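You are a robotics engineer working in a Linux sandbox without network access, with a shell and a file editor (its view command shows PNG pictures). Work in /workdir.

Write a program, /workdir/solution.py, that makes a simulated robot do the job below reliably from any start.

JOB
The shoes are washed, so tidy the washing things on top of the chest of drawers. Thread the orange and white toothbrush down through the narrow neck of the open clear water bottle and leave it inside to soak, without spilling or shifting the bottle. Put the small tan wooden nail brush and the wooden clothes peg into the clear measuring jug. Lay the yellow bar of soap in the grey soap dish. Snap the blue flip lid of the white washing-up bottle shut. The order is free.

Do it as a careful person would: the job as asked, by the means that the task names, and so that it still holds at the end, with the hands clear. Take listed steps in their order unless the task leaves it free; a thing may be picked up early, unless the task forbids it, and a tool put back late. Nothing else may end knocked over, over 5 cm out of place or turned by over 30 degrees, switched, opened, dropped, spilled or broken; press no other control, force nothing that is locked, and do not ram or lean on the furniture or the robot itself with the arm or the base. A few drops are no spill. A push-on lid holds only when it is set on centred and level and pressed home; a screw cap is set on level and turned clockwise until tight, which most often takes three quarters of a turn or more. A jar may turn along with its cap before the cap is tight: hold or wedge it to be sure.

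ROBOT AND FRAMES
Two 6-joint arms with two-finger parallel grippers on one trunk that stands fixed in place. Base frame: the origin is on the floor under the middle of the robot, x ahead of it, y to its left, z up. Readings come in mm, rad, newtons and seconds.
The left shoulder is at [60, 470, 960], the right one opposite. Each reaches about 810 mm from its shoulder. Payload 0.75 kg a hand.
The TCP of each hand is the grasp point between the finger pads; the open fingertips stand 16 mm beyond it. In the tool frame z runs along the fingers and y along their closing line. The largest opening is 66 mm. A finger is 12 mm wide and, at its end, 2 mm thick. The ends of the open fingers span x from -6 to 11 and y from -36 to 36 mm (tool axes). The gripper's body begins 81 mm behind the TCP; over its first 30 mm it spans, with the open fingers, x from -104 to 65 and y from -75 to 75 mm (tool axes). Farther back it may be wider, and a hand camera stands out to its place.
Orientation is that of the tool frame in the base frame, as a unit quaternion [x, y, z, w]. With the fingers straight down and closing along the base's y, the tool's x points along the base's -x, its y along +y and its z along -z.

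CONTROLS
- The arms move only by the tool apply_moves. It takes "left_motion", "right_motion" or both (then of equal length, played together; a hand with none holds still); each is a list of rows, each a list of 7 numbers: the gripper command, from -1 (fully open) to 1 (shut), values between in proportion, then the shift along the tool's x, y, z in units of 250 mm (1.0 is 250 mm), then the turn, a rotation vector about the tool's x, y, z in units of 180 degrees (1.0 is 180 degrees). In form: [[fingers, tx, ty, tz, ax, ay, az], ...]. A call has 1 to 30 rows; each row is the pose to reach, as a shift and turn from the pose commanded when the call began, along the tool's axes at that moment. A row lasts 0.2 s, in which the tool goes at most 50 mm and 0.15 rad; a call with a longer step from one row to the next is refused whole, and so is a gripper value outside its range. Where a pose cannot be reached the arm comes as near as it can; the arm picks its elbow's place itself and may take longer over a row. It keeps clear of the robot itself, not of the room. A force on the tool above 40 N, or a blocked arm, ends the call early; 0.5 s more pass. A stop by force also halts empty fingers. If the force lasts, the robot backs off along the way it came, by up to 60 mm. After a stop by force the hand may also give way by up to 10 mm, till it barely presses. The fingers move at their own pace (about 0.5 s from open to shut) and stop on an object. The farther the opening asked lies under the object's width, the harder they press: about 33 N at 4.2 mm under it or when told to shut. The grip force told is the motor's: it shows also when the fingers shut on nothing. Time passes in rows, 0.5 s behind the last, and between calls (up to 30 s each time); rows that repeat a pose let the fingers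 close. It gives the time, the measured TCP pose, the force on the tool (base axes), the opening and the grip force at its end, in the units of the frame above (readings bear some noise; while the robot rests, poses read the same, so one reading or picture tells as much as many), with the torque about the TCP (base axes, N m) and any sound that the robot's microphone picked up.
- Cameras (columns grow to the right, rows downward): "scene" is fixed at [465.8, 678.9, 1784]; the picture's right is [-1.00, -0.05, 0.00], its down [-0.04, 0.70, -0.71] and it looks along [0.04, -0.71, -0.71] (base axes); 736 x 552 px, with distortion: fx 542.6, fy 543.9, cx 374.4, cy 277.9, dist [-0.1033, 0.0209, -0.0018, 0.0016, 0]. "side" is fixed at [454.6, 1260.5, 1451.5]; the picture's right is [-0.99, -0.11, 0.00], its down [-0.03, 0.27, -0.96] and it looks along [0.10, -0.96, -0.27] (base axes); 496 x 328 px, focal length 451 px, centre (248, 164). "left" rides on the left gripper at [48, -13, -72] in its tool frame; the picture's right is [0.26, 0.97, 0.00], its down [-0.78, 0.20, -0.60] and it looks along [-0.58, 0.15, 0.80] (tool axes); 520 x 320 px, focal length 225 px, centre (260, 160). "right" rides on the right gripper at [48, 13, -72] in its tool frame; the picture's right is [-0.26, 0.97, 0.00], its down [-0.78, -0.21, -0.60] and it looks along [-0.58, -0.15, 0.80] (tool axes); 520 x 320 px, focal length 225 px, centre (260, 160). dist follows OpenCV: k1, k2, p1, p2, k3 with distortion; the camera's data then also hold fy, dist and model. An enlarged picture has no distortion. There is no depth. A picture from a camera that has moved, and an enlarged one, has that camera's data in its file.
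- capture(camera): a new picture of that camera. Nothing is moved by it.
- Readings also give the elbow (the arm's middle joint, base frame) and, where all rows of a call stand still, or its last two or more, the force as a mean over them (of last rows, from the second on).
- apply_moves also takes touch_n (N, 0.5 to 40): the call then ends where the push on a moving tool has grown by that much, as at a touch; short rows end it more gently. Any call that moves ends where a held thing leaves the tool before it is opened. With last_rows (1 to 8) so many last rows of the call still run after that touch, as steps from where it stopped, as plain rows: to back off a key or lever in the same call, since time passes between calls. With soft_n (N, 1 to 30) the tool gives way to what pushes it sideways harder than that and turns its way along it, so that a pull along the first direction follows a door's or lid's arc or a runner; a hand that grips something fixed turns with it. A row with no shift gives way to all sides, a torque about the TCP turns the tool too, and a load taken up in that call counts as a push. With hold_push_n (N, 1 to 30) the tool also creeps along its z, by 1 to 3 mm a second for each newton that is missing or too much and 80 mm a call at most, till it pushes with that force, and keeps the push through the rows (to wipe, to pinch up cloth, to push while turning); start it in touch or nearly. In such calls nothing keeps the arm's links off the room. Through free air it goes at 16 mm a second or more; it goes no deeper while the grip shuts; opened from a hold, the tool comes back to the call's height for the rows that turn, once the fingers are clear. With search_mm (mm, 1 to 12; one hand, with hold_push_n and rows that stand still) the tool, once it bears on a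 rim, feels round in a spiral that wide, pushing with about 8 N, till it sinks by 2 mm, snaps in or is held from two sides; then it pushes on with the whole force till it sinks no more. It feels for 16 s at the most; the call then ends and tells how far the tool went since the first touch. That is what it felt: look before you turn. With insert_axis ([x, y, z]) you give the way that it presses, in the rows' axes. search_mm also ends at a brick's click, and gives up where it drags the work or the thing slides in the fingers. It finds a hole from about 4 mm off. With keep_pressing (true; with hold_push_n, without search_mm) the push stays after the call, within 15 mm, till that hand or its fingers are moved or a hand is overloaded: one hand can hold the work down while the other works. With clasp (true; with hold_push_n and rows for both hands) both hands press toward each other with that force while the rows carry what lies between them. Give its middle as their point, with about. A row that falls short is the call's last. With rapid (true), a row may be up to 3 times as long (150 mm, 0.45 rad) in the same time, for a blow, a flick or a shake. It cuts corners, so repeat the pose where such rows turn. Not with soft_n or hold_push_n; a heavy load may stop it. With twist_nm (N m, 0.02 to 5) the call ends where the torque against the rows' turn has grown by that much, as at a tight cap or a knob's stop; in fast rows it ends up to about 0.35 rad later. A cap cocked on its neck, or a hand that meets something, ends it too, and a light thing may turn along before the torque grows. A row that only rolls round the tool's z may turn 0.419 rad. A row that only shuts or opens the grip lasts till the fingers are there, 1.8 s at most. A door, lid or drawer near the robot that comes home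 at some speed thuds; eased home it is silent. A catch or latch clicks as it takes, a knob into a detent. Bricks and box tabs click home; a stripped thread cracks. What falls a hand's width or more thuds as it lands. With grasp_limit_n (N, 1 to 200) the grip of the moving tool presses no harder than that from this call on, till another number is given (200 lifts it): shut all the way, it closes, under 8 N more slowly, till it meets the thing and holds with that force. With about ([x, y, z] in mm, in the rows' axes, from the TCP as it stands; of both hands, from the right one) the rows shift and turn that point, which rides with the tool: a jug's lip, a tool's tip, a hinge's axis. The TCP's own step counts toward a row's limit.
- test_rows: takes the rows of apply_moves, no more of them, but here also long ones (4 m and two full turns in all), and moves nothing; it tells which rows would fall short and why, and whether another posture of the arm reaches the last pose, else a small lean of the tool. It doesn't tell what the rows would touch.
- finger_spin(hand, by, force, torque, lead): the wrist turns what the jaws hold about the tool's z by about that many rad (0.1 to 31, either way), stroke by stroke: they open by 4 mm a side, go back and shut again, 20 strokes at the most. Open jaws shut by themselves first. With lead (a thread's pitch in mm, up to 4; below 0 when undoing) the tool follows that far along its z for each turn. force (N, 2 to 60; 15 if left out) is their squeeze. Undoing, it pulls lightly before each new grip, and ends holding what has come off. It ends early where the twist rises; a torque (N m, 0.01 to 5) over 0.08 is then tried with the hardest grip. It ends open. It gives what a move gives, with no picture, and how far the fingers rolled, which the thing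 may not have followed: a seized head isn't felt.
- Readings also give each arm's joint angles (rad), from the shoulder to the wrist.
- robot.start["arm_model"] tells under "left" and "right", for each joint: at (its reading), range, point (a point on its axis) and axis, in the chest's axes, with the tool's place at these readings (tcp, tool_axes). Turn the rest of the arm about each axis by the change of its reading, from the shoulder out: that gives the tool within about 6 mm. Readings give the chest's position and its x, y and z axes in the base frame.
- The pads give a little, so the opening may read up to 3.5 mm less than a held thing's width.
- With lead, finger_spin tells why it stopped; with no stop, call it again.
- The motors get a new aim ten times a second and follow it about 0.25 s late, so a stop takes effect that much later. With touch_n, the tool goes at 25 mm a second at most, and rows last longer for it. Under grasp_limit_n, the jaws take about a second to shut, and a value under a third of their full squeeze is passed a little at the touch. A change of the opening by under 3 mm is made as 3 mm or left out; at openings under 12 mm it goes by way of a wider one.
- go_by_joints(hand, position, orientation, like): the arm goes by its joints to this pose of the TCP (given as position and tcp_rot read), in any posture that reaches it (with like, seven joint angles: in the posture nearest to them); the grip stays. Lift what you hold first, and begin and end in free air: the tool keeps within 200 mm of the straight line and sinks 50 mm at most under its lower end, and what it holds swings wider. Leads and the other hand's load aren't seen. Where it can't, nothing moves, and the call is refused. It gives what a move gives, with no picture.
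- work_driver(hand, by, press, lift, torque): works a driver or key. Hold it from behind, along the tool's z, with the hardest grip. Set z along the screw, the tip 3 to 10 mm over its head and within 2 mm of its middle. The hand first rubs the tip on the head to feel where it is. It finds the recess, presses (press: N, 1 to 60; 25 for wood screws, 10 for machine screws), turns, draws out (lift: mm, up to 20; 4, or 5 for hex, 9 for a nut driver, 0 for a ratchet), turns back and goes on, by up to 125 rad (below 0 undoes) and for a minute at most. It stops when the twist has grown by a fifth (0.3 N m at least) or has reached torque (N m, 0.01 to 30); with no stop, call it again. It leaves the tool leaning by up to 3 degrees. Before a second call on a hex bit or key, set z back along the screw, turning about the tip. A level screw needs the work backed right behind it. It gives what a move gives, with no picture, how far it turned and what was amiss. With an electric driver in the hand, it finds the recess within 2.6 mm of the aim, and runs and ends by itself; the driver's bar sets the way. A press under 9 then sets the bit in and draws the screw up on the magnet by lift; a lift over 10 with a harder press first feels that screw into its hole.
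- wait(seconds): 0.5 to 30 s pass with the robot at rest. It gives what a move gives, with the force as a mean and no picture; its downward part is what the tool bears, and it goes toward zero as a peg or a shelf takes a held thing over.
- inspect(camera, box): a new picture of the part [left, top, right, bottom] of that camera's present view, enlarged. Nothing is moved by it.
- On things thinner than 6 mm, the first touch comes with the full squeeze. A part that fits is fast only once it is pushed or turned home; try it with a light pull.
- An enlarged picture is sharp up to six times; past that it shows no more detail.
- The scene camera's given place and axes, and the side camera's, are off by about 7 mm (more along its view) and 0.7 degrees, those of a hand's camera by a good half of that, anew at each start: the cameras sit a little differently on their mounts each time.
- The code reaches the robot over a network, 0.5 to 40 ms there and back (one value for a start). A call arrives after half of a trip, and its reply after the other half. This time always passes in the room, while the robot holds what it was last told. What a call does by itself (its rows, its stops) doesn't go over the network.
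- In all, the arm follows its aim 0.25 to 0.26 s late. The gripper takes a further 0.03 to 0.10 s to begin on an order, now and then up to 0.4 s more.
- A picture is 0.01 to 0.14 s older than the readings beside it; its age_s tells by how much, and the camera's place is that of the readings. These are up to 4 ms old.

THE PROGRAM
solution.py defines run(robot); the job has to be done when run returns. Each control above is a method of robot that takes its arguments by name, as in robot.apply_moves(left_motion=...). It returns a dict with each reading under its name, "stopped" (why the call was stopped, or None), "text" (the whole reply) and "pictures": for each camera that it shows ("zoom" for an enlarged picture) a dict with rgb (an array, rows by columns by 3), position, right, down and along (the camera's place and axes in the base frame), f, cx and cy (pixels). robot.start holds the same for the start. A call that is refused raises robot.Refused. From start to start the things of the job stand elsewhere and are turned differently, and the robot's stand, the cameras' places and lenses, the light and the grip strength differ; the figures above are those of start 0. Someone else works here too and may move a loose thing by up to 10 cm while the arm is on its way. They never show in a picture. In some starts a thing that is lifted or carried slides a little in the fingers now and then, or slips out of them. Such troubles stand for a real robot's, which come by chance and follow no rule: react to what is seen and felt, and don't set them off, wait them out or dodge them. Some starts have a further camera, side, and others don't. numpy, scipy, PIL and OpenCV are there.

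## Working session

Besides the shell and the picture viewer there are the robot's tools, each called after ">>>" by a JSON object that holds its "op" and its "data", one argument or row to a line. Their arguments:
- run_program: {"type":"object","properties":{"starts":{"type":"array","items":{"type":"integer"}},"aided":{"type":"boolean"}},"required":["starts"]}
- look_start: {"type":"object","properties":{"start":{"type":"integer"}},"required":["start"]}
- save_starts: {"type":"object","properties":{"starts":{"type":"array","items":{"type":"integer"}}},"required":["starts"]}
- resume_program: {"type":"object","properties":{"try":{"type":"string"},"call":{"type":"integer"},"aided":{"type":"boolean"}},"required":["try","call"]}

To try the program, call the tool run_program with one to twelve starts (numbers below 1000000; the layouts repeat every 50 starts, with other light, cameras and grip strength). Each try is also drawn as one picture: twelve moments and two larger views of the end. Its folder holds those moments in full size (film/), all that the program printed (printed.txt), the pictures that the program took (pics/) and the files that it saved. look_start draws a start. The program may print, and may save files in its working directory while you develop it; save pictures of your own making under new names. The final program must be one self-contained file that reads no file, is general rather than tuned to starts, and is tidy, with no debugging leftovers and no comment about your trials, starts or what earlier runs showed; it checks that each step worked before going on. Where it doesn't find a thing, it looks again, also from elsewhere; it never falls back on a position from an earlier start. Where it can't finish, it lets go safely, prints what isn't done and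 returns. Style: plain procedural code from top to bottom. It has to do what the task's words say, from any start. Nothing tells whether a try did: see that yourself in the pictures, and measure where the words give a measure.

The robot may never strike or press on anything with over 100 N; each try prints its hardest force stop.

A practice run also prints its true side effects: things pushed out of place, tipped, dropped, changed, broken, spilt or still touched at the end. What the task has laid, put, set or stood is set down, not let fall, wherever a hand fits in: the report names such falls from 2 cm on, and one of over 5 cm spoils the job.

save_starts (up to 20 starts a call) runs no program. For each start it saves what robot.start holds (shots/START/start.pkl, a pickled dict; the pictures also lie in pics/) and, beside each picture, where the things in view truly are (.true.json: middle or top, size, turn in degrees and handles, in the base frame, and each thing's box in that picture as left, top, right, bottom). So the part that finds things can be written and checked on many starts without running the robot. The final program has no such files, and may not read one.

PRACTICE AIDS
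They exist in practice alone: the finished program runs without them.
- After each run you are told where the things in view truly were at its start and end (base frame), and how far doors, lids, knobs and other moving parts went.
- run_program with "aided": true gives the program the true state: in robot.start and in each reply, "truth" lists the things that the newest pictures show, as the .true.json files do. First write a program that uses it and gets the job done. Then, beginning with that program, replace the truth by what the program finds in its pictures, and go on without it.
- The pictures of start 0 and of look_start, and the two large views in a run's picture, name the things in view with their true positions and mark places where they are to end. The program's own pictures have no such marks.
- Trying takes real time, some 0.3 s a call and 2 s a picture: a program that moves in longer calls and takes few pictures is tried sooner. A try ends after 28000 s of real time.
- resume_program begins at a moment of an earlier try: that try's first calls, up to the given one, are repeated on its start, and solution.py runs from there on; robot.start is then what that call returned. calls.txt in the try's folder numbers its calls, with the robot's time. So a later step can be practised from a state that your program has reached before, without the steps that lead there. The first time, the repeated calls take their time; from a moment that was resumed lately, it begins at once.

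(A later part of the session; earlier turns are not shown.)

```bash
cd /workdir && ls && wc -l src/*.py dev/*.py && cat src/00_head.py src/10_kin.py
```

```text
dev
pics
runs
shots
solution.py
src
start0
v
   85 src/00_head.py
   87 src/10_kin.py
  111 src/20_room.py
  131 src/30_motion.py
  129 src/40_cam.py
  185 src/45_cal.py
  167 src/50_see.py
  117 src/60_plan.py
   13 src/90_run.py
   48 dev/ba.py
   12 dev/cal.py
   37 dev/chk.py
   13 dev/chk2.py
   49 dev/design.py
   27 dev/ed.py
   18 dev/fr.py
   16 dev/fr2.py
   32 dev/lay.py
   76 dev/lib0.py
  105 dev/loc.py
   15 dev/mont.py
   26 dev/ov.py
   16 dev/plot.py
   52 dev/rp.py
   19 dev/see.py
   17 dev/stats.py
   29 dev/t1.py
   33 dev/t2.py
   20 dev/t3.py
   46 dev/t4.py
   47 dev/t5.py
    7 dev/t6.py
   21 dev/tex.py
   40 dev/wrap.py
 1846 total
"""Tidy the washing things on the chest of drawers.

The arms and cameras are first calibrated against the wood grain of the chest's top. Then each
thing is found by its colour and outline, handled, and checked in new pictures.
Lengths are in mm, angles in rad, places in the base frame.
"""
import itertools

import cv2
import numpy as np
from scipy.optimize import least_squares, minimize
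from scipy.spatial.transform import Rotation

HANDS = ("right", "left")
SIDE = {"right": -1, "left": 1}
TOP = 860.0
UP = np.array([0.0, 0.0, 1.0])

# What the program knows about the robot and the room; filled in by run().
state = {}


# ---------------------------------------------------------------- geometry

def unit(v):
    return v / np.linalg.norm(v, axis=-1, keepdims=True)


def turn(axis, angle):
    """Rotation matrices about the x (0), y (1) or z (2) axis."""
    i, j = (axis + 1) % 3, (axis + 2) % 3
    R = np.zeros(np.shape(angle) + (3, 3))
    R[..., axis, axis] = 1
    R[..., i, i] = R[..., j, j] = np.cos(angle)
    R[..., j, i] = np.sin(angle)
    R[..., i, j] = -R[..., j, i]
    return R


def rotation(vector):
    return cv2.Rodrigues(np.array(vector, float))[0]


def rotation_vector(R):
    return Rotation.from_matrix(R).as_rotvec()


def frame(position=(0, 0, 0), R=np.eye(3)):
    """Homogeneous transforms from positions and rotations."""
    T = np.zeros(np.broadcast_shapes(np.shape(position)[:-1], np.shape(R)[:-2]) + (4, 4))
    T[..., :3, :3] = R
    T[..., :3, 3] = position
    T[..., 3, 3] = 1
    return T


def apply(T, points):
    return np.asarray(points, float) @ T[:3, :3].T + T[:3, 3]


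def shifted(T, by):
    return frame(by) @ T


def leaning(heading, lean, roll):
    """Tool axes: fingers down, leant toward a heading, rolled about themselves (degrees)."""
    return turn(2, np.radians(heading)) @ turn(1, np.pi - np.radians(lean)) @ turn(2, np.radians(roll))


def grid(*axes):
    """Every combination of the given values, one per row."""
    return np.stack(np.meshgrid(*axes, indexing="ij"), -1).reshape(-1, len(axes)).astype(float)


def box_points(low, high, spacing):
    """Points on the surface of a box."""
    points = grid(*[np.linspace(a, b, int(np.ceil((b - a) / spacing)) + 1) for a, b in zip(low, high)])
    return points[(np.isclose(points, low) | np.isclose(points, high)).any(1)]


def circle(radius, z, count=32):
    angle = np.arange(count) * 2 * np.pi / count
    return np.stack([radius * np.cos(angle), radius * np.sin(angle), np.full(count, float(z))], 1)


# ---------------------------------------------------------------- kinematics

UPPER_ARM, ELBOW_BEND, FOREARM, HAND_LENGTH = 305.85, 0.196, 300.0, 199.75
# The joint ranges, narrowed to keep clear of the stops, the straight elbow and the straight wrist.
JOINT_LOW = np.array([-2.0, -1.5, 0.42, -2.9, 0.22, -2.93])
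JOINT_HIGH = np.array([2.0, 1.17, 2.9, 2.9, 2.13, 2.93])


def shoulder(hand):
    return np.array([60.0, 470.0 * SIDE[hand], 960.0])


def arm_base(hand, errors=None):
    """The calibrated frame of an arm's shoulder."""
    error = (errors or state["errors"])[hand]
    return frame(shoulder(hand) + error[6:9], rotation([*error[9:11], 0]))


def links(hand, q, errors=None):
    """The elbow, the frame of the forearm at the wrist, and the tool frame for joint angles."""
    base = arm_base(hand, errors)
    waist = base[:3, :3] @ turn(2, q[..., 0])
    elbow = base[:3, 3] + (waist @ turn(1, q[..., 1] + ELBOW_BEND))[..., 2] * UPPER_ARM
    forearm = waist @ turn(1, q[..., 1] + q[..., 2]) @ turn(2, q[..., 3])
    wrist = elbow + forearm[..., 2] * FOREARM
    tool = forearm @ turn(1, q[..., 4]) @ turn(2, q[..., 5])
    return elbow, frame(wrist, forearm), frame(wrist + tool[..., 2] * HAND_LENGTH, tool)


def forward(hand, q):
    return links(hand, q)[2]


def inverse(hand, T):
    """Joint angles for tool frames; those out of reach get a straight elbow."""
    T = np.linalg.inv(arm_base(hand)) @ T
    wrist = T[..., :3, 3] - T[..., :3, 2] * HAND_LENGTH
    span = np.minimum(np.linalg.norm(wrist, axis=-1), UPPER_ARM + FOREARM - 1e-3)
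    waist = np.arctan2(wrist[..., 1], wrist[..., 0])
    slope = np.arctan2(np.hypot(wrist[..., 0], wrist[..., 1]), wrist[..., 2])
    upper = slope - np.arccos((UPPER_ARM ** 2 + span ** 2 - FOREARM ** 2) / (2 * UPPER_ARM * span))
    lower = slope + np.arccos((FOREARM ** 2 + span ** 2 - UPPER_ARM ** 2) / (2 * FOREARM * span))
    M = np.swapaxes(turn(2, waist) @ turn(1, lower), -1, -2) @ T[..., :3, :3]
    return np.stack([waist, upper - ELBOW_BEND, lower - upper + ELBOW_BEND,
                     np.arctan2(M[..., 1, 2], M[..., 0, 2]), np.arccos(np.clip(M[..., 2, 2], -1, 1)),
                     np.arctan2(M[..., 2, 1], -M[..., 2, 0])], -1)


def slack(q):
    """How far the joints are from leaving their ranges."""
    return np.minimum(q - JOINT_LOW, JOINT_HIGH - q).min(-1)


def read_pose(hand):
    reading = state["reading"]
    return frame(reading[hand + "_position"], Rotation.from_quat(reading[hand + "_tcp_rot"]).as_matrix())


def motor_angles(hand):
    """The joint angles as the motors read them, worked out from the more finely given pose."""
    return inverse(hand, arm_base(hand) @ shifted(read_pose(hand), -shoulder(hand)))


def joints(hand):
    """The true joint angles: the motors' readings plus their calibrated offsets."""
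    return motor_angles(hand) + state["errors"][hand][:6]


def tool_pose(hand):
    return forward(hand, joints(hand))


def opening(hand):
    return state["reading"][hand + "_grip_width"]


def joint_lag(hand, q):
    """How far gravity pulls each joint from its command, and how far friction holds it back."""
    elbow, forearm, tool = links(hand, q)
    outward = np.array([np.cos(q[0]), np.sin(q[0]), 0.0])
    wrist_load = np.cross(tool[:3, 2], -1.07 * UP)
    load = (0.0304 * (elbow - shoulder(hand)) + 5.47 * forearm[:3, 2] + 1.07 * tool[:3, 2]) @ outward
    sag = [0, 2.25 * load - 5.75, 1, 10 * wrist_load @ forearm[:3, 2], 18 * wrist_load @ forearm[:3, 1], 0]
    friction = [2, 0.75 * load + 10.75, 6.5, 2, 3, 3]
    return np.array(sag) / 1000, np.array(friction) / 1000
```

```bash
cd /workdir && cat src/20_room.py src/30_motion.py
```

```text
# ---------------------------------------------------------------- keeping clear

# Each thing's solids in its own frame: x of the middle, half length, half width, corner radius, height.
SOLIDS = {
    "unknown": [(0, 200, 470, 1, 240)],
    "water bottle": [(0, 32, 32, 32, 175), (0, 18, 18, 18, 213)],
    "washing-up bottle": [(0, 23, 40, 20, 170), (-18, 38, 20, 19, 232)],
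    "jug": [(0, 61, 61, 61, 145), (14, 87, 12, 8, 145)],
    "dish": [(0, 63, 45, 27, 24)],
    "soap": [(0, 44, 29, 18, 30)],
    "nail brush": [(0, 48, 18, 10, 34)],
    "peg": [(0, 36, 7, 2, 10)],
    "toothbrush": [(0, 95, 8, 6, 14)],
    "cap": [(0, 16, 16, 16, 13)],
}
HAND_BODY = np.vstack([box_points(low, high, 19) for low, high in [
    ((-24, -75, -98), (17, 75, -73)), ((-40, -24, -135), (30, 24, -88)), ((-30, -28, -190), (26, 28, -152)),
    ((-118, -25, -130), (-62, 25, -93)), ((36, -27, -91), (65, 27, -72))]])
FOREARM_BODY = np.vstack([box_points((-38, -32, -140), (28, 32, 18), 33), box_points((-16, -16, -300), (16, 16, -140), 33)])


def finger_points(width):
    """Points on both fingers, in the tool frame."""
    z = np.array([16, 8, 0, -11, -22, -35, -48, -60])
    low, high = np.interp(z, (-60, -48, 16), (-22, -29, -2.5)), np.interp(z, (-60, -48, -33, 16), (19, 27, 19, 7.5))
    faces = np.interp(z, (-60, 16), (7, 0)), np.interp(z, (-35, 16), (27, 2))
    return np.vstack([np.stack([x, side * (width / 2 + face), z], 1) for side in (-1, 1)
                      for x in (low, (low + high) / 2, high) for face in faces])


def solid_distance(name, points):
    local = apply(np.linalg.inv(state["things"][name]), points)
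    nearest = np.inf
    for middle, length, width, corner, height in SOLIDS[name]:
        x, y = np.abs(local[..., 0] - middle) - length + corner, np.abs(local[..., 1]) - width + corner
        across = np.hypot(np.maximum(x, 0), np.maximum(y, 0)) + np.minimum(np.maximum(x, y), 0) - corner
        above = np.abs(local[..., 2] - height / 2) - height / 2
        outside = np.hypot(np.maximum(across, 0), np.maximum(above, 0))
        nearest = np.minimum(nearest, outside + np.minimum(np.maximum(across, above), 0))
    return nearest


def arm_distance(hand, q, points):
    """Distance of points from an arm, taken as a few thick rods."""
    elbow, forearm, tool = links(hand, q)
    rods = [(shoulder(hand), elbow, 45), (elbow, forearm[:3, 3], 42)]
    rods += [(*apply(tool, ends), radius) for *ends, radius in [
        ((0, 0, -200), (0, 0, -15), 32), ((0, -55, -80), (0, 55, -80), 30), ((-88, 0, -116), (40, 0, -90), 32)]]
    nearest = np.inf
    for a, b, radius in rods:
        share = np.clip((points - a) @ (b - a) / ((b - a) @ (b - a)), 0, 1)
        nearest = np.minimum(nearest, np.linalg.norm(points - a - share[..., None] * (b - a), axis=-1) - radius)
    return nearest


def room_distance(points, skip=()):
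    """Distance of points from the wall, the chest's top and the things on it."""
    nearest = state["wall"] - points[..., 0]
    if "top" not in skip:
        nearest = np.minimum(nearest, points[..., 2] - TOP)
    for name, pose in state["things"].items():
        if name not in skip:
            reach = max(abs(solid[0]) + max(solid[1:3]) for solid in SOLIDS[name]) + 70
            near = (np.abs(points[..., 0] - pose[0, 3]) < reach) & (np.abs(points[..., 1] - pose[1, 3]) < reach)
            nearest[near] = np.minimum(nearest[near], solid_distance(name, points[near]))
    return nearest


def other(hand):
    return HANDS[hand == HANDS[0]]


def spread(T, points):
    """The points as carried by each of several frames."""
    return points @ np.swapaxes(T[:, :3, :3], 1, 2) + T[:, None, :3, 3]


def clearance(hand, postures, skip=(), fingers=None):
    """For each posture, the least distance of the arm and its load from everything else."""
    _, forearm, tool = links(hand, postures)
    fingers = np.vstack([finger_points(opening(hand)), state["load"][hand]]) if fingers is None else fingers
    points = np.hstack([spread(tool, np.vstack([HAND_BODY, fingers])), spread(forearm, FOREARM_BODY)])
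    own_base = np.linalg.norm(points[:, ::3] - shoulder(hand), axis=-1).min(1) - 100
    far_arm = arm_distance(other(hand), joints(other(hand)), points[:, ::3]).min(1) - 10
    return np.minimum.reduce([room_distance(points, skip).min(1), own_base, far_arm])


def path_is_clear(hand, path, margin):
    """Whether a joint path keeps the margin; near its ends, what the ends themselves keep will do."""
    legs = [np.linspace(a, b, 2 + int(np.abs((b - a) * [30, 30, 25, 10, 12, 6]).max())) for a, b in zip(path, path[1:])]
    room = clearance(hand, np.vstack(legs))
    steps = np.arange(len(room))
    return (room >= np.minimum(margin, np.minimum(room[0] + 2 * steps, room[-1] + 2 * steps[::-1]) - 4)).all()


def plan_path(hand, goal):
    """A clear joint path to the goal, directly or by way of raised postures; None if there is none."""
    start = joints(hand)
    raised = [np.array([0, -lift, bend, 0, 0, 0]) for lift in (0.15, 0.3, 0.5, 0.8) for bend in (0, lift, -0.2)]
    paths = [[start, goal]]
    for step in raised:
        for shares in ([0.5], [0.2, 0.8], [0, 1]):
            vias = [np.clip(start + share * (goal - start) + step, JOINT_LOW, JOINT_HIGH) for share in shares]
            paths.append([start, *vias, goal])
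    for margin in (35, 20):
        for path in paths:
            if path_is_clear(hand, path, margin):
                return np.array(path[1:])
    return None


# ---------------------------------------------------------------- moving

def send(hand, commands, **options):
    """Command the arm through motor angles, one row each; False if the robot stopped early."""
    fingers = float(np.clip(1 - state["grip"][hand] / 33, -1, 1))
    while commands:
        start = np.linalg.inv(forward(hand, state["command"][hand]))
        rows = []
        while commands and len(rows) < 30 and (not rows or np.linalg.norm(rows[-1][4:]) < 0.9):
            state["command"][hand] = commands.pop(0)
            step = start @ forward(hand, state["command"][hand])
            rows.append([fingers] + (step[:3, 3] / 250).tolist() + (rotation_vector(step[:3, :3]) / np.pi).tolist())
        state["reading"] = state["robot"].apply_moves(**{hand + "_motion": rows}, **options)
        if state["reading"]["stopped"]:
            print("The", hand, "arm stopped early:", state["reading"]["stopped"])
            anchor(hand)
            return False
    return True


def anchor(hand):
    """Command the pose that the arm has now, so that later rows start from a known pose."""
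    q = motor_angles(hand)
    state["command"][hand] = q - joint_lag(hand, q)[0]
    pose = shifted(np.linalg.inv(arm_base(hand)) @ forward(hand, state["command"][hand]), shoulder(hand))
    try:
        state["reading"] = state["robot"].go_by_joints(
            hand=hand, position=pose[:3, 3].tolist(),
            orientation=Rotation.from_matrix(pose[:3, :3]).as_quat().tolist())
    except state["robot"].Refused:
        state["command"][hand] = q


def spaced(hand, path, speed):
    """Cut a joint path into rows of at most speed mm, easing in and out."""
    fine = np.concatenate([np.linspace(a, b, 24, endpoint=False) for a, b in zip(path, path[1:])] + [path[-1:]])
    T = forward(hand, fine)
    shift = np.linalg.norm(np.diff(T[:, :3, 3], axis=0), axis=1)
    swing = np.linalg.norm(np.diff(T[:, :3, :3], axis=0), axis=(1, 2)) / np.sqrt(2)
    swing = np.maximum(swing, np.abs(np.diff(fine, axis=0)).max(1))
    effort = np.r_[0, np.cumsum(np.maximum(shift, 320 * swing) / speed + 1e-9)]
    for count in itertools.count(1):
        index = np.arange(count)
        steps = np.minimum(1, np.minimum(0.4 * (index + 1), 0.3 * (count - index)))
        if steps.sum() >= effort[-1]:
            marks = np.cumsum(steps) * effort[-1] / steps.sum()
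            return np.stack([np.interp(marks, effort, column) for column in fine.T], 1)


def follow(hand, path, speed=42, **options):
    """Run through true joint angles, leading each joint by what gravity and friction will take."""
    start = previous = joints(hand)
    sag, friction = joint_lag(hand, start)
    drag = np.clip(motor_angles(hand) - state["command"][hand] - sag, -friction - 0.012, friction + 0.012)
    commands = [state["command"][hand]]
    for q in spaced(hand, np.vstack([start, path]), speed):
        sag, friction = joint_lag(hand, q)
        way = np.sign(q - previous)
        wanted = -way * friction + np.where(way > 0, *state["drag"][hand])
        drag += (wanted - drag) * np.minimum(1, np.abs(q - previous) / [0.008, 0.002, 0.006, 0.02, 0.02, 0.02])
        command = q - state["errors"][hand][:6] - sag - drag
        step = np.linalg.inv(forward(hand, commands[-1])) @ forward(hand, command)
        count = 1 + int(max(np.linalg.norm(step[:3, 3]) / 48, np.linalg.norm(rotation_vector(step[:3, :3])) / 0.144))
        commands += list(np.linspace(commands[-1], command, count + 1)[1:])
        previous = q
    return send(hand, commands[1:], **options)


def learn_drag(hand, start, goal):
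    """After a move through free air, note by how much the shoulder and elbow missed their goal."""
    miss = np.clip(joints(hand) - goal, -0.01, 0.01)
    for joint in (1, 2):
        if abs(goal[joint] - start[joint]) > 0.05:
            state["drag"][hand][int(goal[joint] < start[joint]), joint] += 0.25 * miss[joint]


def line(hand, start, goal):
    """Joint angles along the straight line between two tool frames."""
    swing = rotation_vector(start[:3, :3].T @ goal[:3, :3])
    count = 1 + int(max(np.linalg.norm(goal[:3, 3] - start[:3, 3]) / 8, np.linalg.norm(swing) / 0.05))
    share = np.linspace(0, 1, count + 1)[1:, None]
    turns = start[:3, :3] @ Rotation.from_rotvec(share * swing).as_matrix()
    return inverse(hand, frame(start[:3, 3] + share * (goal[:3, 3] - start[:3, 3]), turns))


def glide(hand, goal, speed=12, **options):
    """Move the tool in a straight line, as far as the joints allow."""
    path = np.clip(line(hand, tool_pose(hand), goal), JOINT_LOW - 0.08, JOINT_HIGH + 0.04)
    jumps = np.abs(np.diff(np.vstack([joints(hand), path]), axis=0)).max(1) > 1.5
    path = path[np.cumsum(jumps) == 0]
    return len(path) > 0 and follow(hand, path, speed, **options)


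def settle(hand, goal, tolerance=1.2, tries=4):
    """Correct the tool's place until it is within the tolerance."""
    for _ in range(tries):
        if np.linalg.norm(tool_pose(hand)[:3, 3] - goal[:3, 3]) < tolerance:
            break
        glide(hand, goal, 8)


def set_grip(hand, width, **options):
    state["grip"][hand] = width
    send(hand, [state["command"][hand]] * 2, **options)


def travel(hand, goal, speed=42):
    """Take the tool to a pose through free air; False if there was no way or the arm was stopped."""
    start, posture = joints(hand), inverse(hand, goal)
    if np.abs(posture - start).max() < 0.02:
        return True
    path = plan_path(hand, posture) if slack(posture) > -0.05 else None
    if path is None or not follow(hand, path, speed):
        return False
    learn_drag(hand, start, posture)
    return True


def sight_lines(eye, targets):
    """Points along the lines from the targets toward an eye."""
    return np.asarray(targets)[:, None] + np.linspace(0, 0.9, 40)[:, None] * (eye - np.asarray(targets))[:, None]


def park(hand):
    """Put the arm where it hides the least of the chest from the scene camera."""
    lines = sight_lines(state["mounts"]["scene"][:3, 3], grid(np.linspace(310, 780, 5), np.linspace(-500, 400, 7), [TOP]))
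    poses = [frame(shoulder(hand) + turn(2, np.radians(SIDE[hand] * heading)) @ [reach, 0, 60],
                   leaning(SIDE[hand] * heading, 0, 0)) for heading in (15, 40, 70) for reach in (230, 400)]
    travel(hand, max(poses, key=lambda pose: min(arm_distance(hand, inverse(hand, pose), lines).min(), 15)))
```

```bash
cd /workdir && cat src/40_cam.py src/45_cal.py
```

```text
# ---------------------------------------------------------------- cameras

def mount(camera, picture):
    """The given pose of a camera: in its hand, or in the room."""
    axes = np.array([picture["right"], picture["down"], picture["along"]]).T
    pose = frame(picture["position"], Rotation.from_matrix(axes).as_matrix())
    return np.linalg.inv(read_pose(camera)) @ pose if camera in HANDS else pose


def make_view(camera, picture):
    """A picture together with its lens and its camera's calibrated pose."""
    f = picture["f"]
    view = {"camera": camera, "rgb": np.ascontiguousarray(picture["rgb"]),
            "K": np.array([[f, 0, picture["cx"] - 0.5], [0, f, picture["cy"] - 0.5], [0, 0, 1]])}
    if camera in HANDS:
        view["q"] = motor_angles(camera)
    return placed(view)


def camera_pose(view, errors=None):
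    """Where the camera truly stood when it took a view."""
    camera = view["camera"]
    error = (errors or state["errors"])[camera]
    pose = state["mounts"][camera] @ frame(error[-6:-3], rotation(error[-3:]))
    return links(camera, view["q"] + error[:6], errors)[2] @ pose if camera in HANDS else pose


def placed(view):
    view["pose"] = camera_pose(view)
    return view


def project(view, points):
    local = (np.asarray(points, float) - view["pose"][:3, 3]) @ view["pose"][:3, :3]
    return (local / np.maximum(local[..., 2:], 1e-3))[..., :2] * view["K"][0, 0] + view["K"][:2, 2]


def rays(view, pixels):
    flat = (np.asarray(pixels, float) - view["K"][:2, 2]) / view["K"][0, 0]
    return unit(np.concatenate([flat, np.ones_like(flat[..., :1])], -1) @ view["pose"][:3, :3].T)


def at_height(view, pixels, z):
    """Where the pixels' rays meet a level plane."""
    ray = rays(view, pixels)
    origin = view["pose"][:3, 3]
    return origin + ray * (z - origin[2]) / np.minimum(ray[..., 2:], -1e-3)


def snap(hand):
    """A whole picture from a hand's camera."""
    return make_view(hand, state["robot"].capture(camera=hand)["pictures"][hand])


def lens(camera):
    """A camera's whole view as it stands now, without a new picture."""
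    return make_view(camera, state["robot"].start["pictures"][camera])


def pixel_box(camera, points):
    """The corners of the part of a camera's raw picture that holds the points."""
    view = lens(camera)
    size = np.array(view["rgb"].shape[1::-1])
    flat = (np.clip(project(view, points), -0.2 * size, 1.2 * size) - view["K"][:2, 2]) / view["K"][0, 0]
    k1, k2 = state["robot"].start["pictures"][camera].get("dist", (0, 0))[:2]
    r2 = (flat ** 2).sum(1, keepdims=True)
    pixels = np.clip(flat * (1 + k1 * r2 + k2 * r2 ** 2) * view["K"][0, 0] + view["K"][:2, 2], 0, size)
    half = np.maximum(np.ptp(pixels, axis=0), size / 6) / 2
    middle = np.clip((pixels.min(0) + pixels.max(0)) / 2, half, size - half)
    return middle - half, middle + half


def enlarge(camera, low, high):
    box = [int(round(value)) for value in (*low, *high)]
    return make_view(camera, state["robot"].inspect(camera=camera, box=box)["pictures"]["zoom"])


def zoom(camera, centre, radius):
    """An enlarged picture of the surroundings of a point."""
    return enlarge(camera, *pixel_box(camera, centre + circle(radius, 0, 8) @ lens(camera)["pose"][:3, :3].T))


def scene_tiles():
    """Enlarged, overlapping pictures that cover the whole top of the chest."""
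    low, high = pixel_box("scene", np.vstack([grid([300, 790], [-510, 410], [TOP]), grid([480, 720], [-420, 150], [TOP + 230])]))
    counts = np.ceil((high - low) / [250, 188]).astype(int)
    size = (high - low + 24 * (counts - 1)) / counts
    corners = low + grid(range(counts[0]), range(counts[1])) * (size - 24)
    return [enlarge("scene", corner, corner + size) for corner in corners]


def in_picture(view, pixels, margin=0):
    return ((pixels >= margin) & (pixels <= np.array(view["rgb"].shape[1::-1]) - 1 - margin)).all(-1)


def log_colours(rgb):
    logs = np.log(rgb.astype(np.float32) + 2)
    return np.stack([logs[..., :2].mean(-1), logs[..., 0] - logs[..., 1], logs[..., 1] - logs[..., 2]], -1)


def learn_wood(views):
    """Take the commonest colour on the middle of the chest as that of its wood, for one camera."""
    samples = []
    for view in views:
        pixels = project(view, grid(range(380, 700, 12), range(-300, 220, 12), [TOP]))
        fingerless = (pixels[:, 1] < 85) | (np.abs(pixels[:, 0] - 260) < 60) | (view["camera"] not in HANDS)
        x, y = pixels[in_picture(view, pixels) & fingerless].astype(int).T
        samples.append(log_colours(cv2.blur(view["rgb"], (5, 5))[y, x]))
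    samples = np.vstack(samples)
    alike = (np.abs(samples[::5, None] - samples) < [0.4, 0.04, 0.04]).all(2)
    state["wood"][views[0]["camera"]] = np.median(samples[alike[alike.sum(1).argmax()]], axis=0)


def tones(view):
    """Log brightness, redness and yellowness of each pixel, measured against the chest's wood."""
    if "tones" not in view:
        view["tones"] = log_colours(cv2.GaussianBlur(np.float32(view["rgb"]), (0, 0), 0.8)) - state["wood"][view["camera"]]
        wooden = (np.abs(view["tones"]) < [0.6, 0.05, 0.05]).all(2)
        if wooden.mean() > 0.03:
            view["tones"][..., 0] -= np.percentile(view["tones"][wooden, 0], 60)
    return view["tones"]


def bare_wood(view):
    light, red, yellow = cv2.split(cv2.GaussianBlur(tones(view), (0, 0), 0.9))
    mask = (np.abs(red) < 0.075) & (np.abs(yellow) < 0.11) & (light < 0.4) & (light > -0.6)
    return cv2.morphologyEx(mask.astype(np.uint8), cv2.MORPH_CLOSE, np.ones((3, 3)))


# ---------------------------------------------------------------- calibration on the wood grain

TOP_SIZE = np.array([410, 695])
MAP_SHAPE, CELL = (400, 680), 20
PLAY = 0.2
GRAIN_BANDS = {"coarse": (2.5, 9), "fine": (1.3, 5)}
# Expected errors: for an arm, six joint offsets and its base's shift and tilt; then each camera's shift and turn.
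ERROR_SIZES = {"scene": np.r_[6, 6, 9, np.radians([0.6] * 3)],
               "right": np.r_[np.radians([0.6, 0.5, 0.5, 2.2, 2, 2.2]), 7, 2.5, 2, np.radians([0.25] * 2),
                              2, 2, 6, np.radians([0.35] * 3)]}
ERROR_SIZES["left"] = ERROR_SIZES["right"]
# Place, heading, lean and roll of the right tool for the calibration pictures; the left is mirrored.
CALIBRATION_POSES = [
    ((300, -370, 1150), 90, 60, 50), ((410, -350, 1200), -50, 20, -130), ((250, -380, 1090), -10, 60, 180),
    ((270, -20, 1010), 30, 55, 170), ((310, -40, 1010), -10, 30, -10), ((440, -390, 1210), 80, 60, -130),
]


def from_above(view, image, pose, corner, shape, scale=1):
    """A view's image laid onto a part of the chest's top; rows run along x and columns along y."""
    plane = np.c_[[0, scale, 0], [scale, 0, 0], np.r_[corner, TOP] - pose[:3, 3]]
    H = view["K"] @ pose[:3, :3].T @ plane
    rows, columns = -(-np.array(shape) // scale)
    flat = cv2.warpPerspective(image, H, (int(columns), int(rows)), flags=cv2.INTER_LINEAR | cv2.WARP_INVERSE_MAP)
    flat[H[2, 0] * np.arange(columns) + H[2, 1] * np.arange(rows)[:, None] + H[2, 2] < 10] = 0
    return flat


def grain(view):
    """The log brightness of the bare wood in a view, stacked with its mask."""
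    height, width = view["rgb"].shape[:2]
    steep = rays(view, np.dstack(np.meshgrid(range(width), range(height))))[..., 2] < -0.35
    mask = cv2.erode(bare_wood(view), np.ones((5, 5))) * steep
    return np.dstack([np.log(view["rgb"] @ [0.4, 0.4, 0.2] + 2) * mask, mask]).astype(np.float32)


def band_pass(stack, small, large):
    near, far = cv2.GaussianBlur(stack, (0, 0), small), cv2.GaussianBlur(stack, (0, 0), large)
    mask = near[..., 1] > 0.85
    detail = near[..., 0] / np.maximum(near[..., 1], 1e-3) - far[..., 0] / np.maximum(far[..., 1], 1e-3)
    return np.clip(detail, -0.08, 0.08) * mask, mask


def find_top(tiles):
    """The corners of the chest's top, from the two edges that face away from the scene camera."""
    corner = np.array([260, -600])
    wooden = np.max([from_above(tile, bare_wood(tile), tile["pose"], corner, (580, 1100)) for tile in tiles], axis=0)
    back = np.nonzero(wooden.mean(1) > 0.1)[0][-1]
    across = np.nonzero(wooden[max(back - 380, 0):back].mean(0) > 0.25)[0][[0, -1]] + corner[1]
    left = across[1] if tiles[0]["pose"][1, 3] < across.mean() else across[0] + TOP_SIZE[1]
    far = np.array([back + corner[0], left], float)
    return np.array([far - TOP_SIZE, far])


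def map_grain(tiles):
    """The grain of the whole top as the uncalibrated scene camera sees it."""
    corner = state["grain"]["corner"] = find_top(tiles)[0] + 7
    flats = [from_above(tile, cv2.GaussianBlur(grain(tile), (0, 0), 0.6), state["mounts"]["scene"], corner, MAP_SHAPE)
             for tile in tiles]
    for name, band in GRAIN_BANDS.items():
        total, count = np.sum([band_pass(flat, *band) for flat in flats], axis=0)
        state["grain"][name] = (total / np.maximum(count, 1)).astype(np.float32), count > 0


def grain_score(view, stack, spectrum, pose):
    """How well a view fits the mapped grain when slid along the top, and the pose so slid."""
    detail, _ = band_pass(from_above(view, stack, pose, state["grain"]["corner"], MAP_SHAPE, 3), 0.8, 3)
    match = np.fft.irfft2(spectrum * np.conj(np.fft.rfft2(detail, (150, 240))))
    match = np.roll(match, (13, 13), (0, 1))[:27, :27] / np.sqrt((detail ** 2).sum() + 1e-3)
    row, column = np.unravel_index(match.argmax(), match.shape)
    return match.max(), shifted(pose, [3 * row - 39, 3 * column - 39, 0])


def lock_on_grain(view, steps):
    """Search turns of a hand, first in steps of three degrees, for the best fit to the mapped grain."""
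    spectrum = np.fft.rfft2(state["grain"]["coarse"][0][::3, ::3], (150, 240))
    stack = cv2.GaussianBlur(grain(view), (0, 0), 1.0)
    wide = grid([0], *[range(-steps, steps + 1)] * 3)
    near = grid(*[(-1, 0, 1)] * 4)
    pose = view["pose"]
    for changes in (wide[np.linalg.norm(wide, axis=1) < steps + 0.5] * 10, near * 6, near * 3):
        pose = max((grain_score(view, stack, spectrum, nudged(pose, np.r_[0, 0, change])) for change in changes),
                   key=lambda found: found[0])[1]
    return pose


def on_top(pose, local_rays):
    ray = local_rays @ pose[:3, :3].T
    return pose[:2, 3] + ray[:, :2] * (TOP - pose[2, 3]) / ray[:, 2:]


def nudged(pose, change):
    """A pose shifted by change[:3] and turned by change[3:], given in mm at 200 mm."""
    return frame(pose[:3, 3] + change[:3], rotation(change[3:] / 200) @ pose[:3, :3])


def cell_means(image):
    return cv2.resize(image.astype(np.float32), None, fx=1 / CELL, fy=1 / CELL, interpolation=cv2.INTER_AREA)


def match_grain(view, pose):
    """Pair patches of grain in a hand's view with the map, starting from a rough camera pose."""
    stack, corner = grain(view), state["grain"]["corner"]
    for name in ["coarse"] * 7 + ["fine"] * 7:
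        reference, known = state["grain"][name]
        detail, mask = band_pass(from_above(view, stack, pose, corner, MAP_SHAPE), *GRAIN_BANDS[name])
        mask = cv2.erode((mask & known).astype(np.float32), np.ones((3, 3)))
        cover = cell_means(mask)
        used = cover > 0.4
        if used.sum() < 25:
            return None
        own, mapped = cell_means(detail ** 2 * mask) + 1e-7, cell_means(reference ** 2 * mask) + 1e-7
        likeness = (cell_means(detail * reference * mask) / np.sqrt(own * mapped))[used]
        gain = cv2.resize(np.sqrt(mapped / own), MAP_SHAPE[::-1], interpolation=cv2.INTER_NEAREST)
        error = (detail * gain - reference) * mask
        slopes = np.gradient(reference)
        normal = np.stack([cell_means(a * b * mask)[used] for a in slopes for b in slopes], 1).reshape(-1, 2, 2)
        normal = normal + 1e-9 * np.eye(2)
        pull = np.stack([cell_means(slope * error)[used] for slope in slopes], 1)
        noise = (cell_means(error ** 2)[used] / cover[used] + 2e-5) * 4 * np.pi * (GRAIN_BANDS[name][0] / CELL) ** 2
        noise /= np.clip(likeness / max(np.median(likeness), 0.1), 0.3, 1) ** 2
        weights = np.linalg.cholesky(normal / noise[:, None, None]).transpose(0, 2, 1)
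        here = corner + np.argwhere(used) * CELL + (CELL - 1) / 2
        there = here + 1.3 * np.linalg.solve(normal, pull[..., None])[..., 0]
        own_rays = (np.c_[here, np.full(len(here), TOP)] - pose[:3, 3]) @ pose[:3, :3]
        misses = np.array([(weights @ (on_top(nudged(pose, change), own_rays) - there)[..., None]).ravel()
                           for change in np.vstack([np.zeros(6), np.eye(6) * 1e-3])])
        J = (misses[1:] - misses[0]).T * 1e3
        pose = nudged(pose, -np.linalg.solve(J.T @ J + 0.02 * np.eye(6), J.T @ misses[0]))
    if np.median(likeness) < 0.35:
        return None
    scene = state["mounts"]["scene"]
    return {"camera": view["camera"], "q": view["q"], "rays": own_rays,
            "scene_rays": (np.c_[there, np.full(len(there), TOP)] - scene[:3, 3]) @ scene[:3, :3],
            "pose": pose, "like": likeness, "miss": misses[0],  # DEV
            "weights": weights, "J": J, "play": np.linalg.solve(J.T @ J + np.eye(6) / PLAY ** 2, J.T)}


def split_errors(scaled):
    ends = np.cumsum([len(sizes) for sizes in ERROR_SIZES.values()])
    return {camera: part * ERROR_SIZES[camera] for camera, part in zip(ERROR_SIZES, np.split(scaled, ends))}


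def calibration_misses(scaled):
    """How badly the paired patches disagree, given the errors; each view may have a little play."""
    errors = split_errors(scaled)
    scene = camera_pose({"camera": "scene"}, errors)
    misses = [scaled]
    for match in state["matches"]:
        gap = on_top(camera_pose(match, errors), match["rays"]) - on_top(scene, match["scene_rays"])
        miss = (match["weights"] @ gap[..., None]).ravel()
        play = match["play"] @ miss
        match["misfit"] = np.linalg.norm(play)
        misses += [miss - match["J"] @ play, play / PLAY]
    return np.concatenate(misses)


def calibrate(view, steps=0):
    """Add a hand's view to the calibration of the joints and cameras, and drop views that don't fit."""
    match = match_grain(view, lock_on_grain(placed(view), steps))
    if match is None:
        return
    state["matches"].append(match)
    while True:
        guess = np.concatenate([state["errors"][camera] / sizes for camera, sizes in ERROR_SIZES.items()])
        state["errors"].update(split_errors(least_squares(calibration_misses, guess, method="lm", xtol=1e-3).x))
        worst = int(np.argmax([each["misfit"] for each in state["matches"]]))
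        if state["matches"][worst]["misfit"] < 1.5 or len(state["matches"]) == 1:
            placed(view)
            return
        del state["matches"][worst]


def calibrate_arm(hand):
    """Show a hand's camera the chest from several sides; gives the views."""
    mirror = -SIDE[hand]
    views = [snap(hand) for (x, y, z), heading, lean, roll in CALIBRATION_POSES
             if travel(hand, frame((x, mirror * y, z), leaning(mirror * heading, lean, mirror * roll)))]
    park(hand)
    learn_wood(views)
    for index, view in enumerate(views):
        calibrate(view, 3 if index < 2 else 2)
    return views
```

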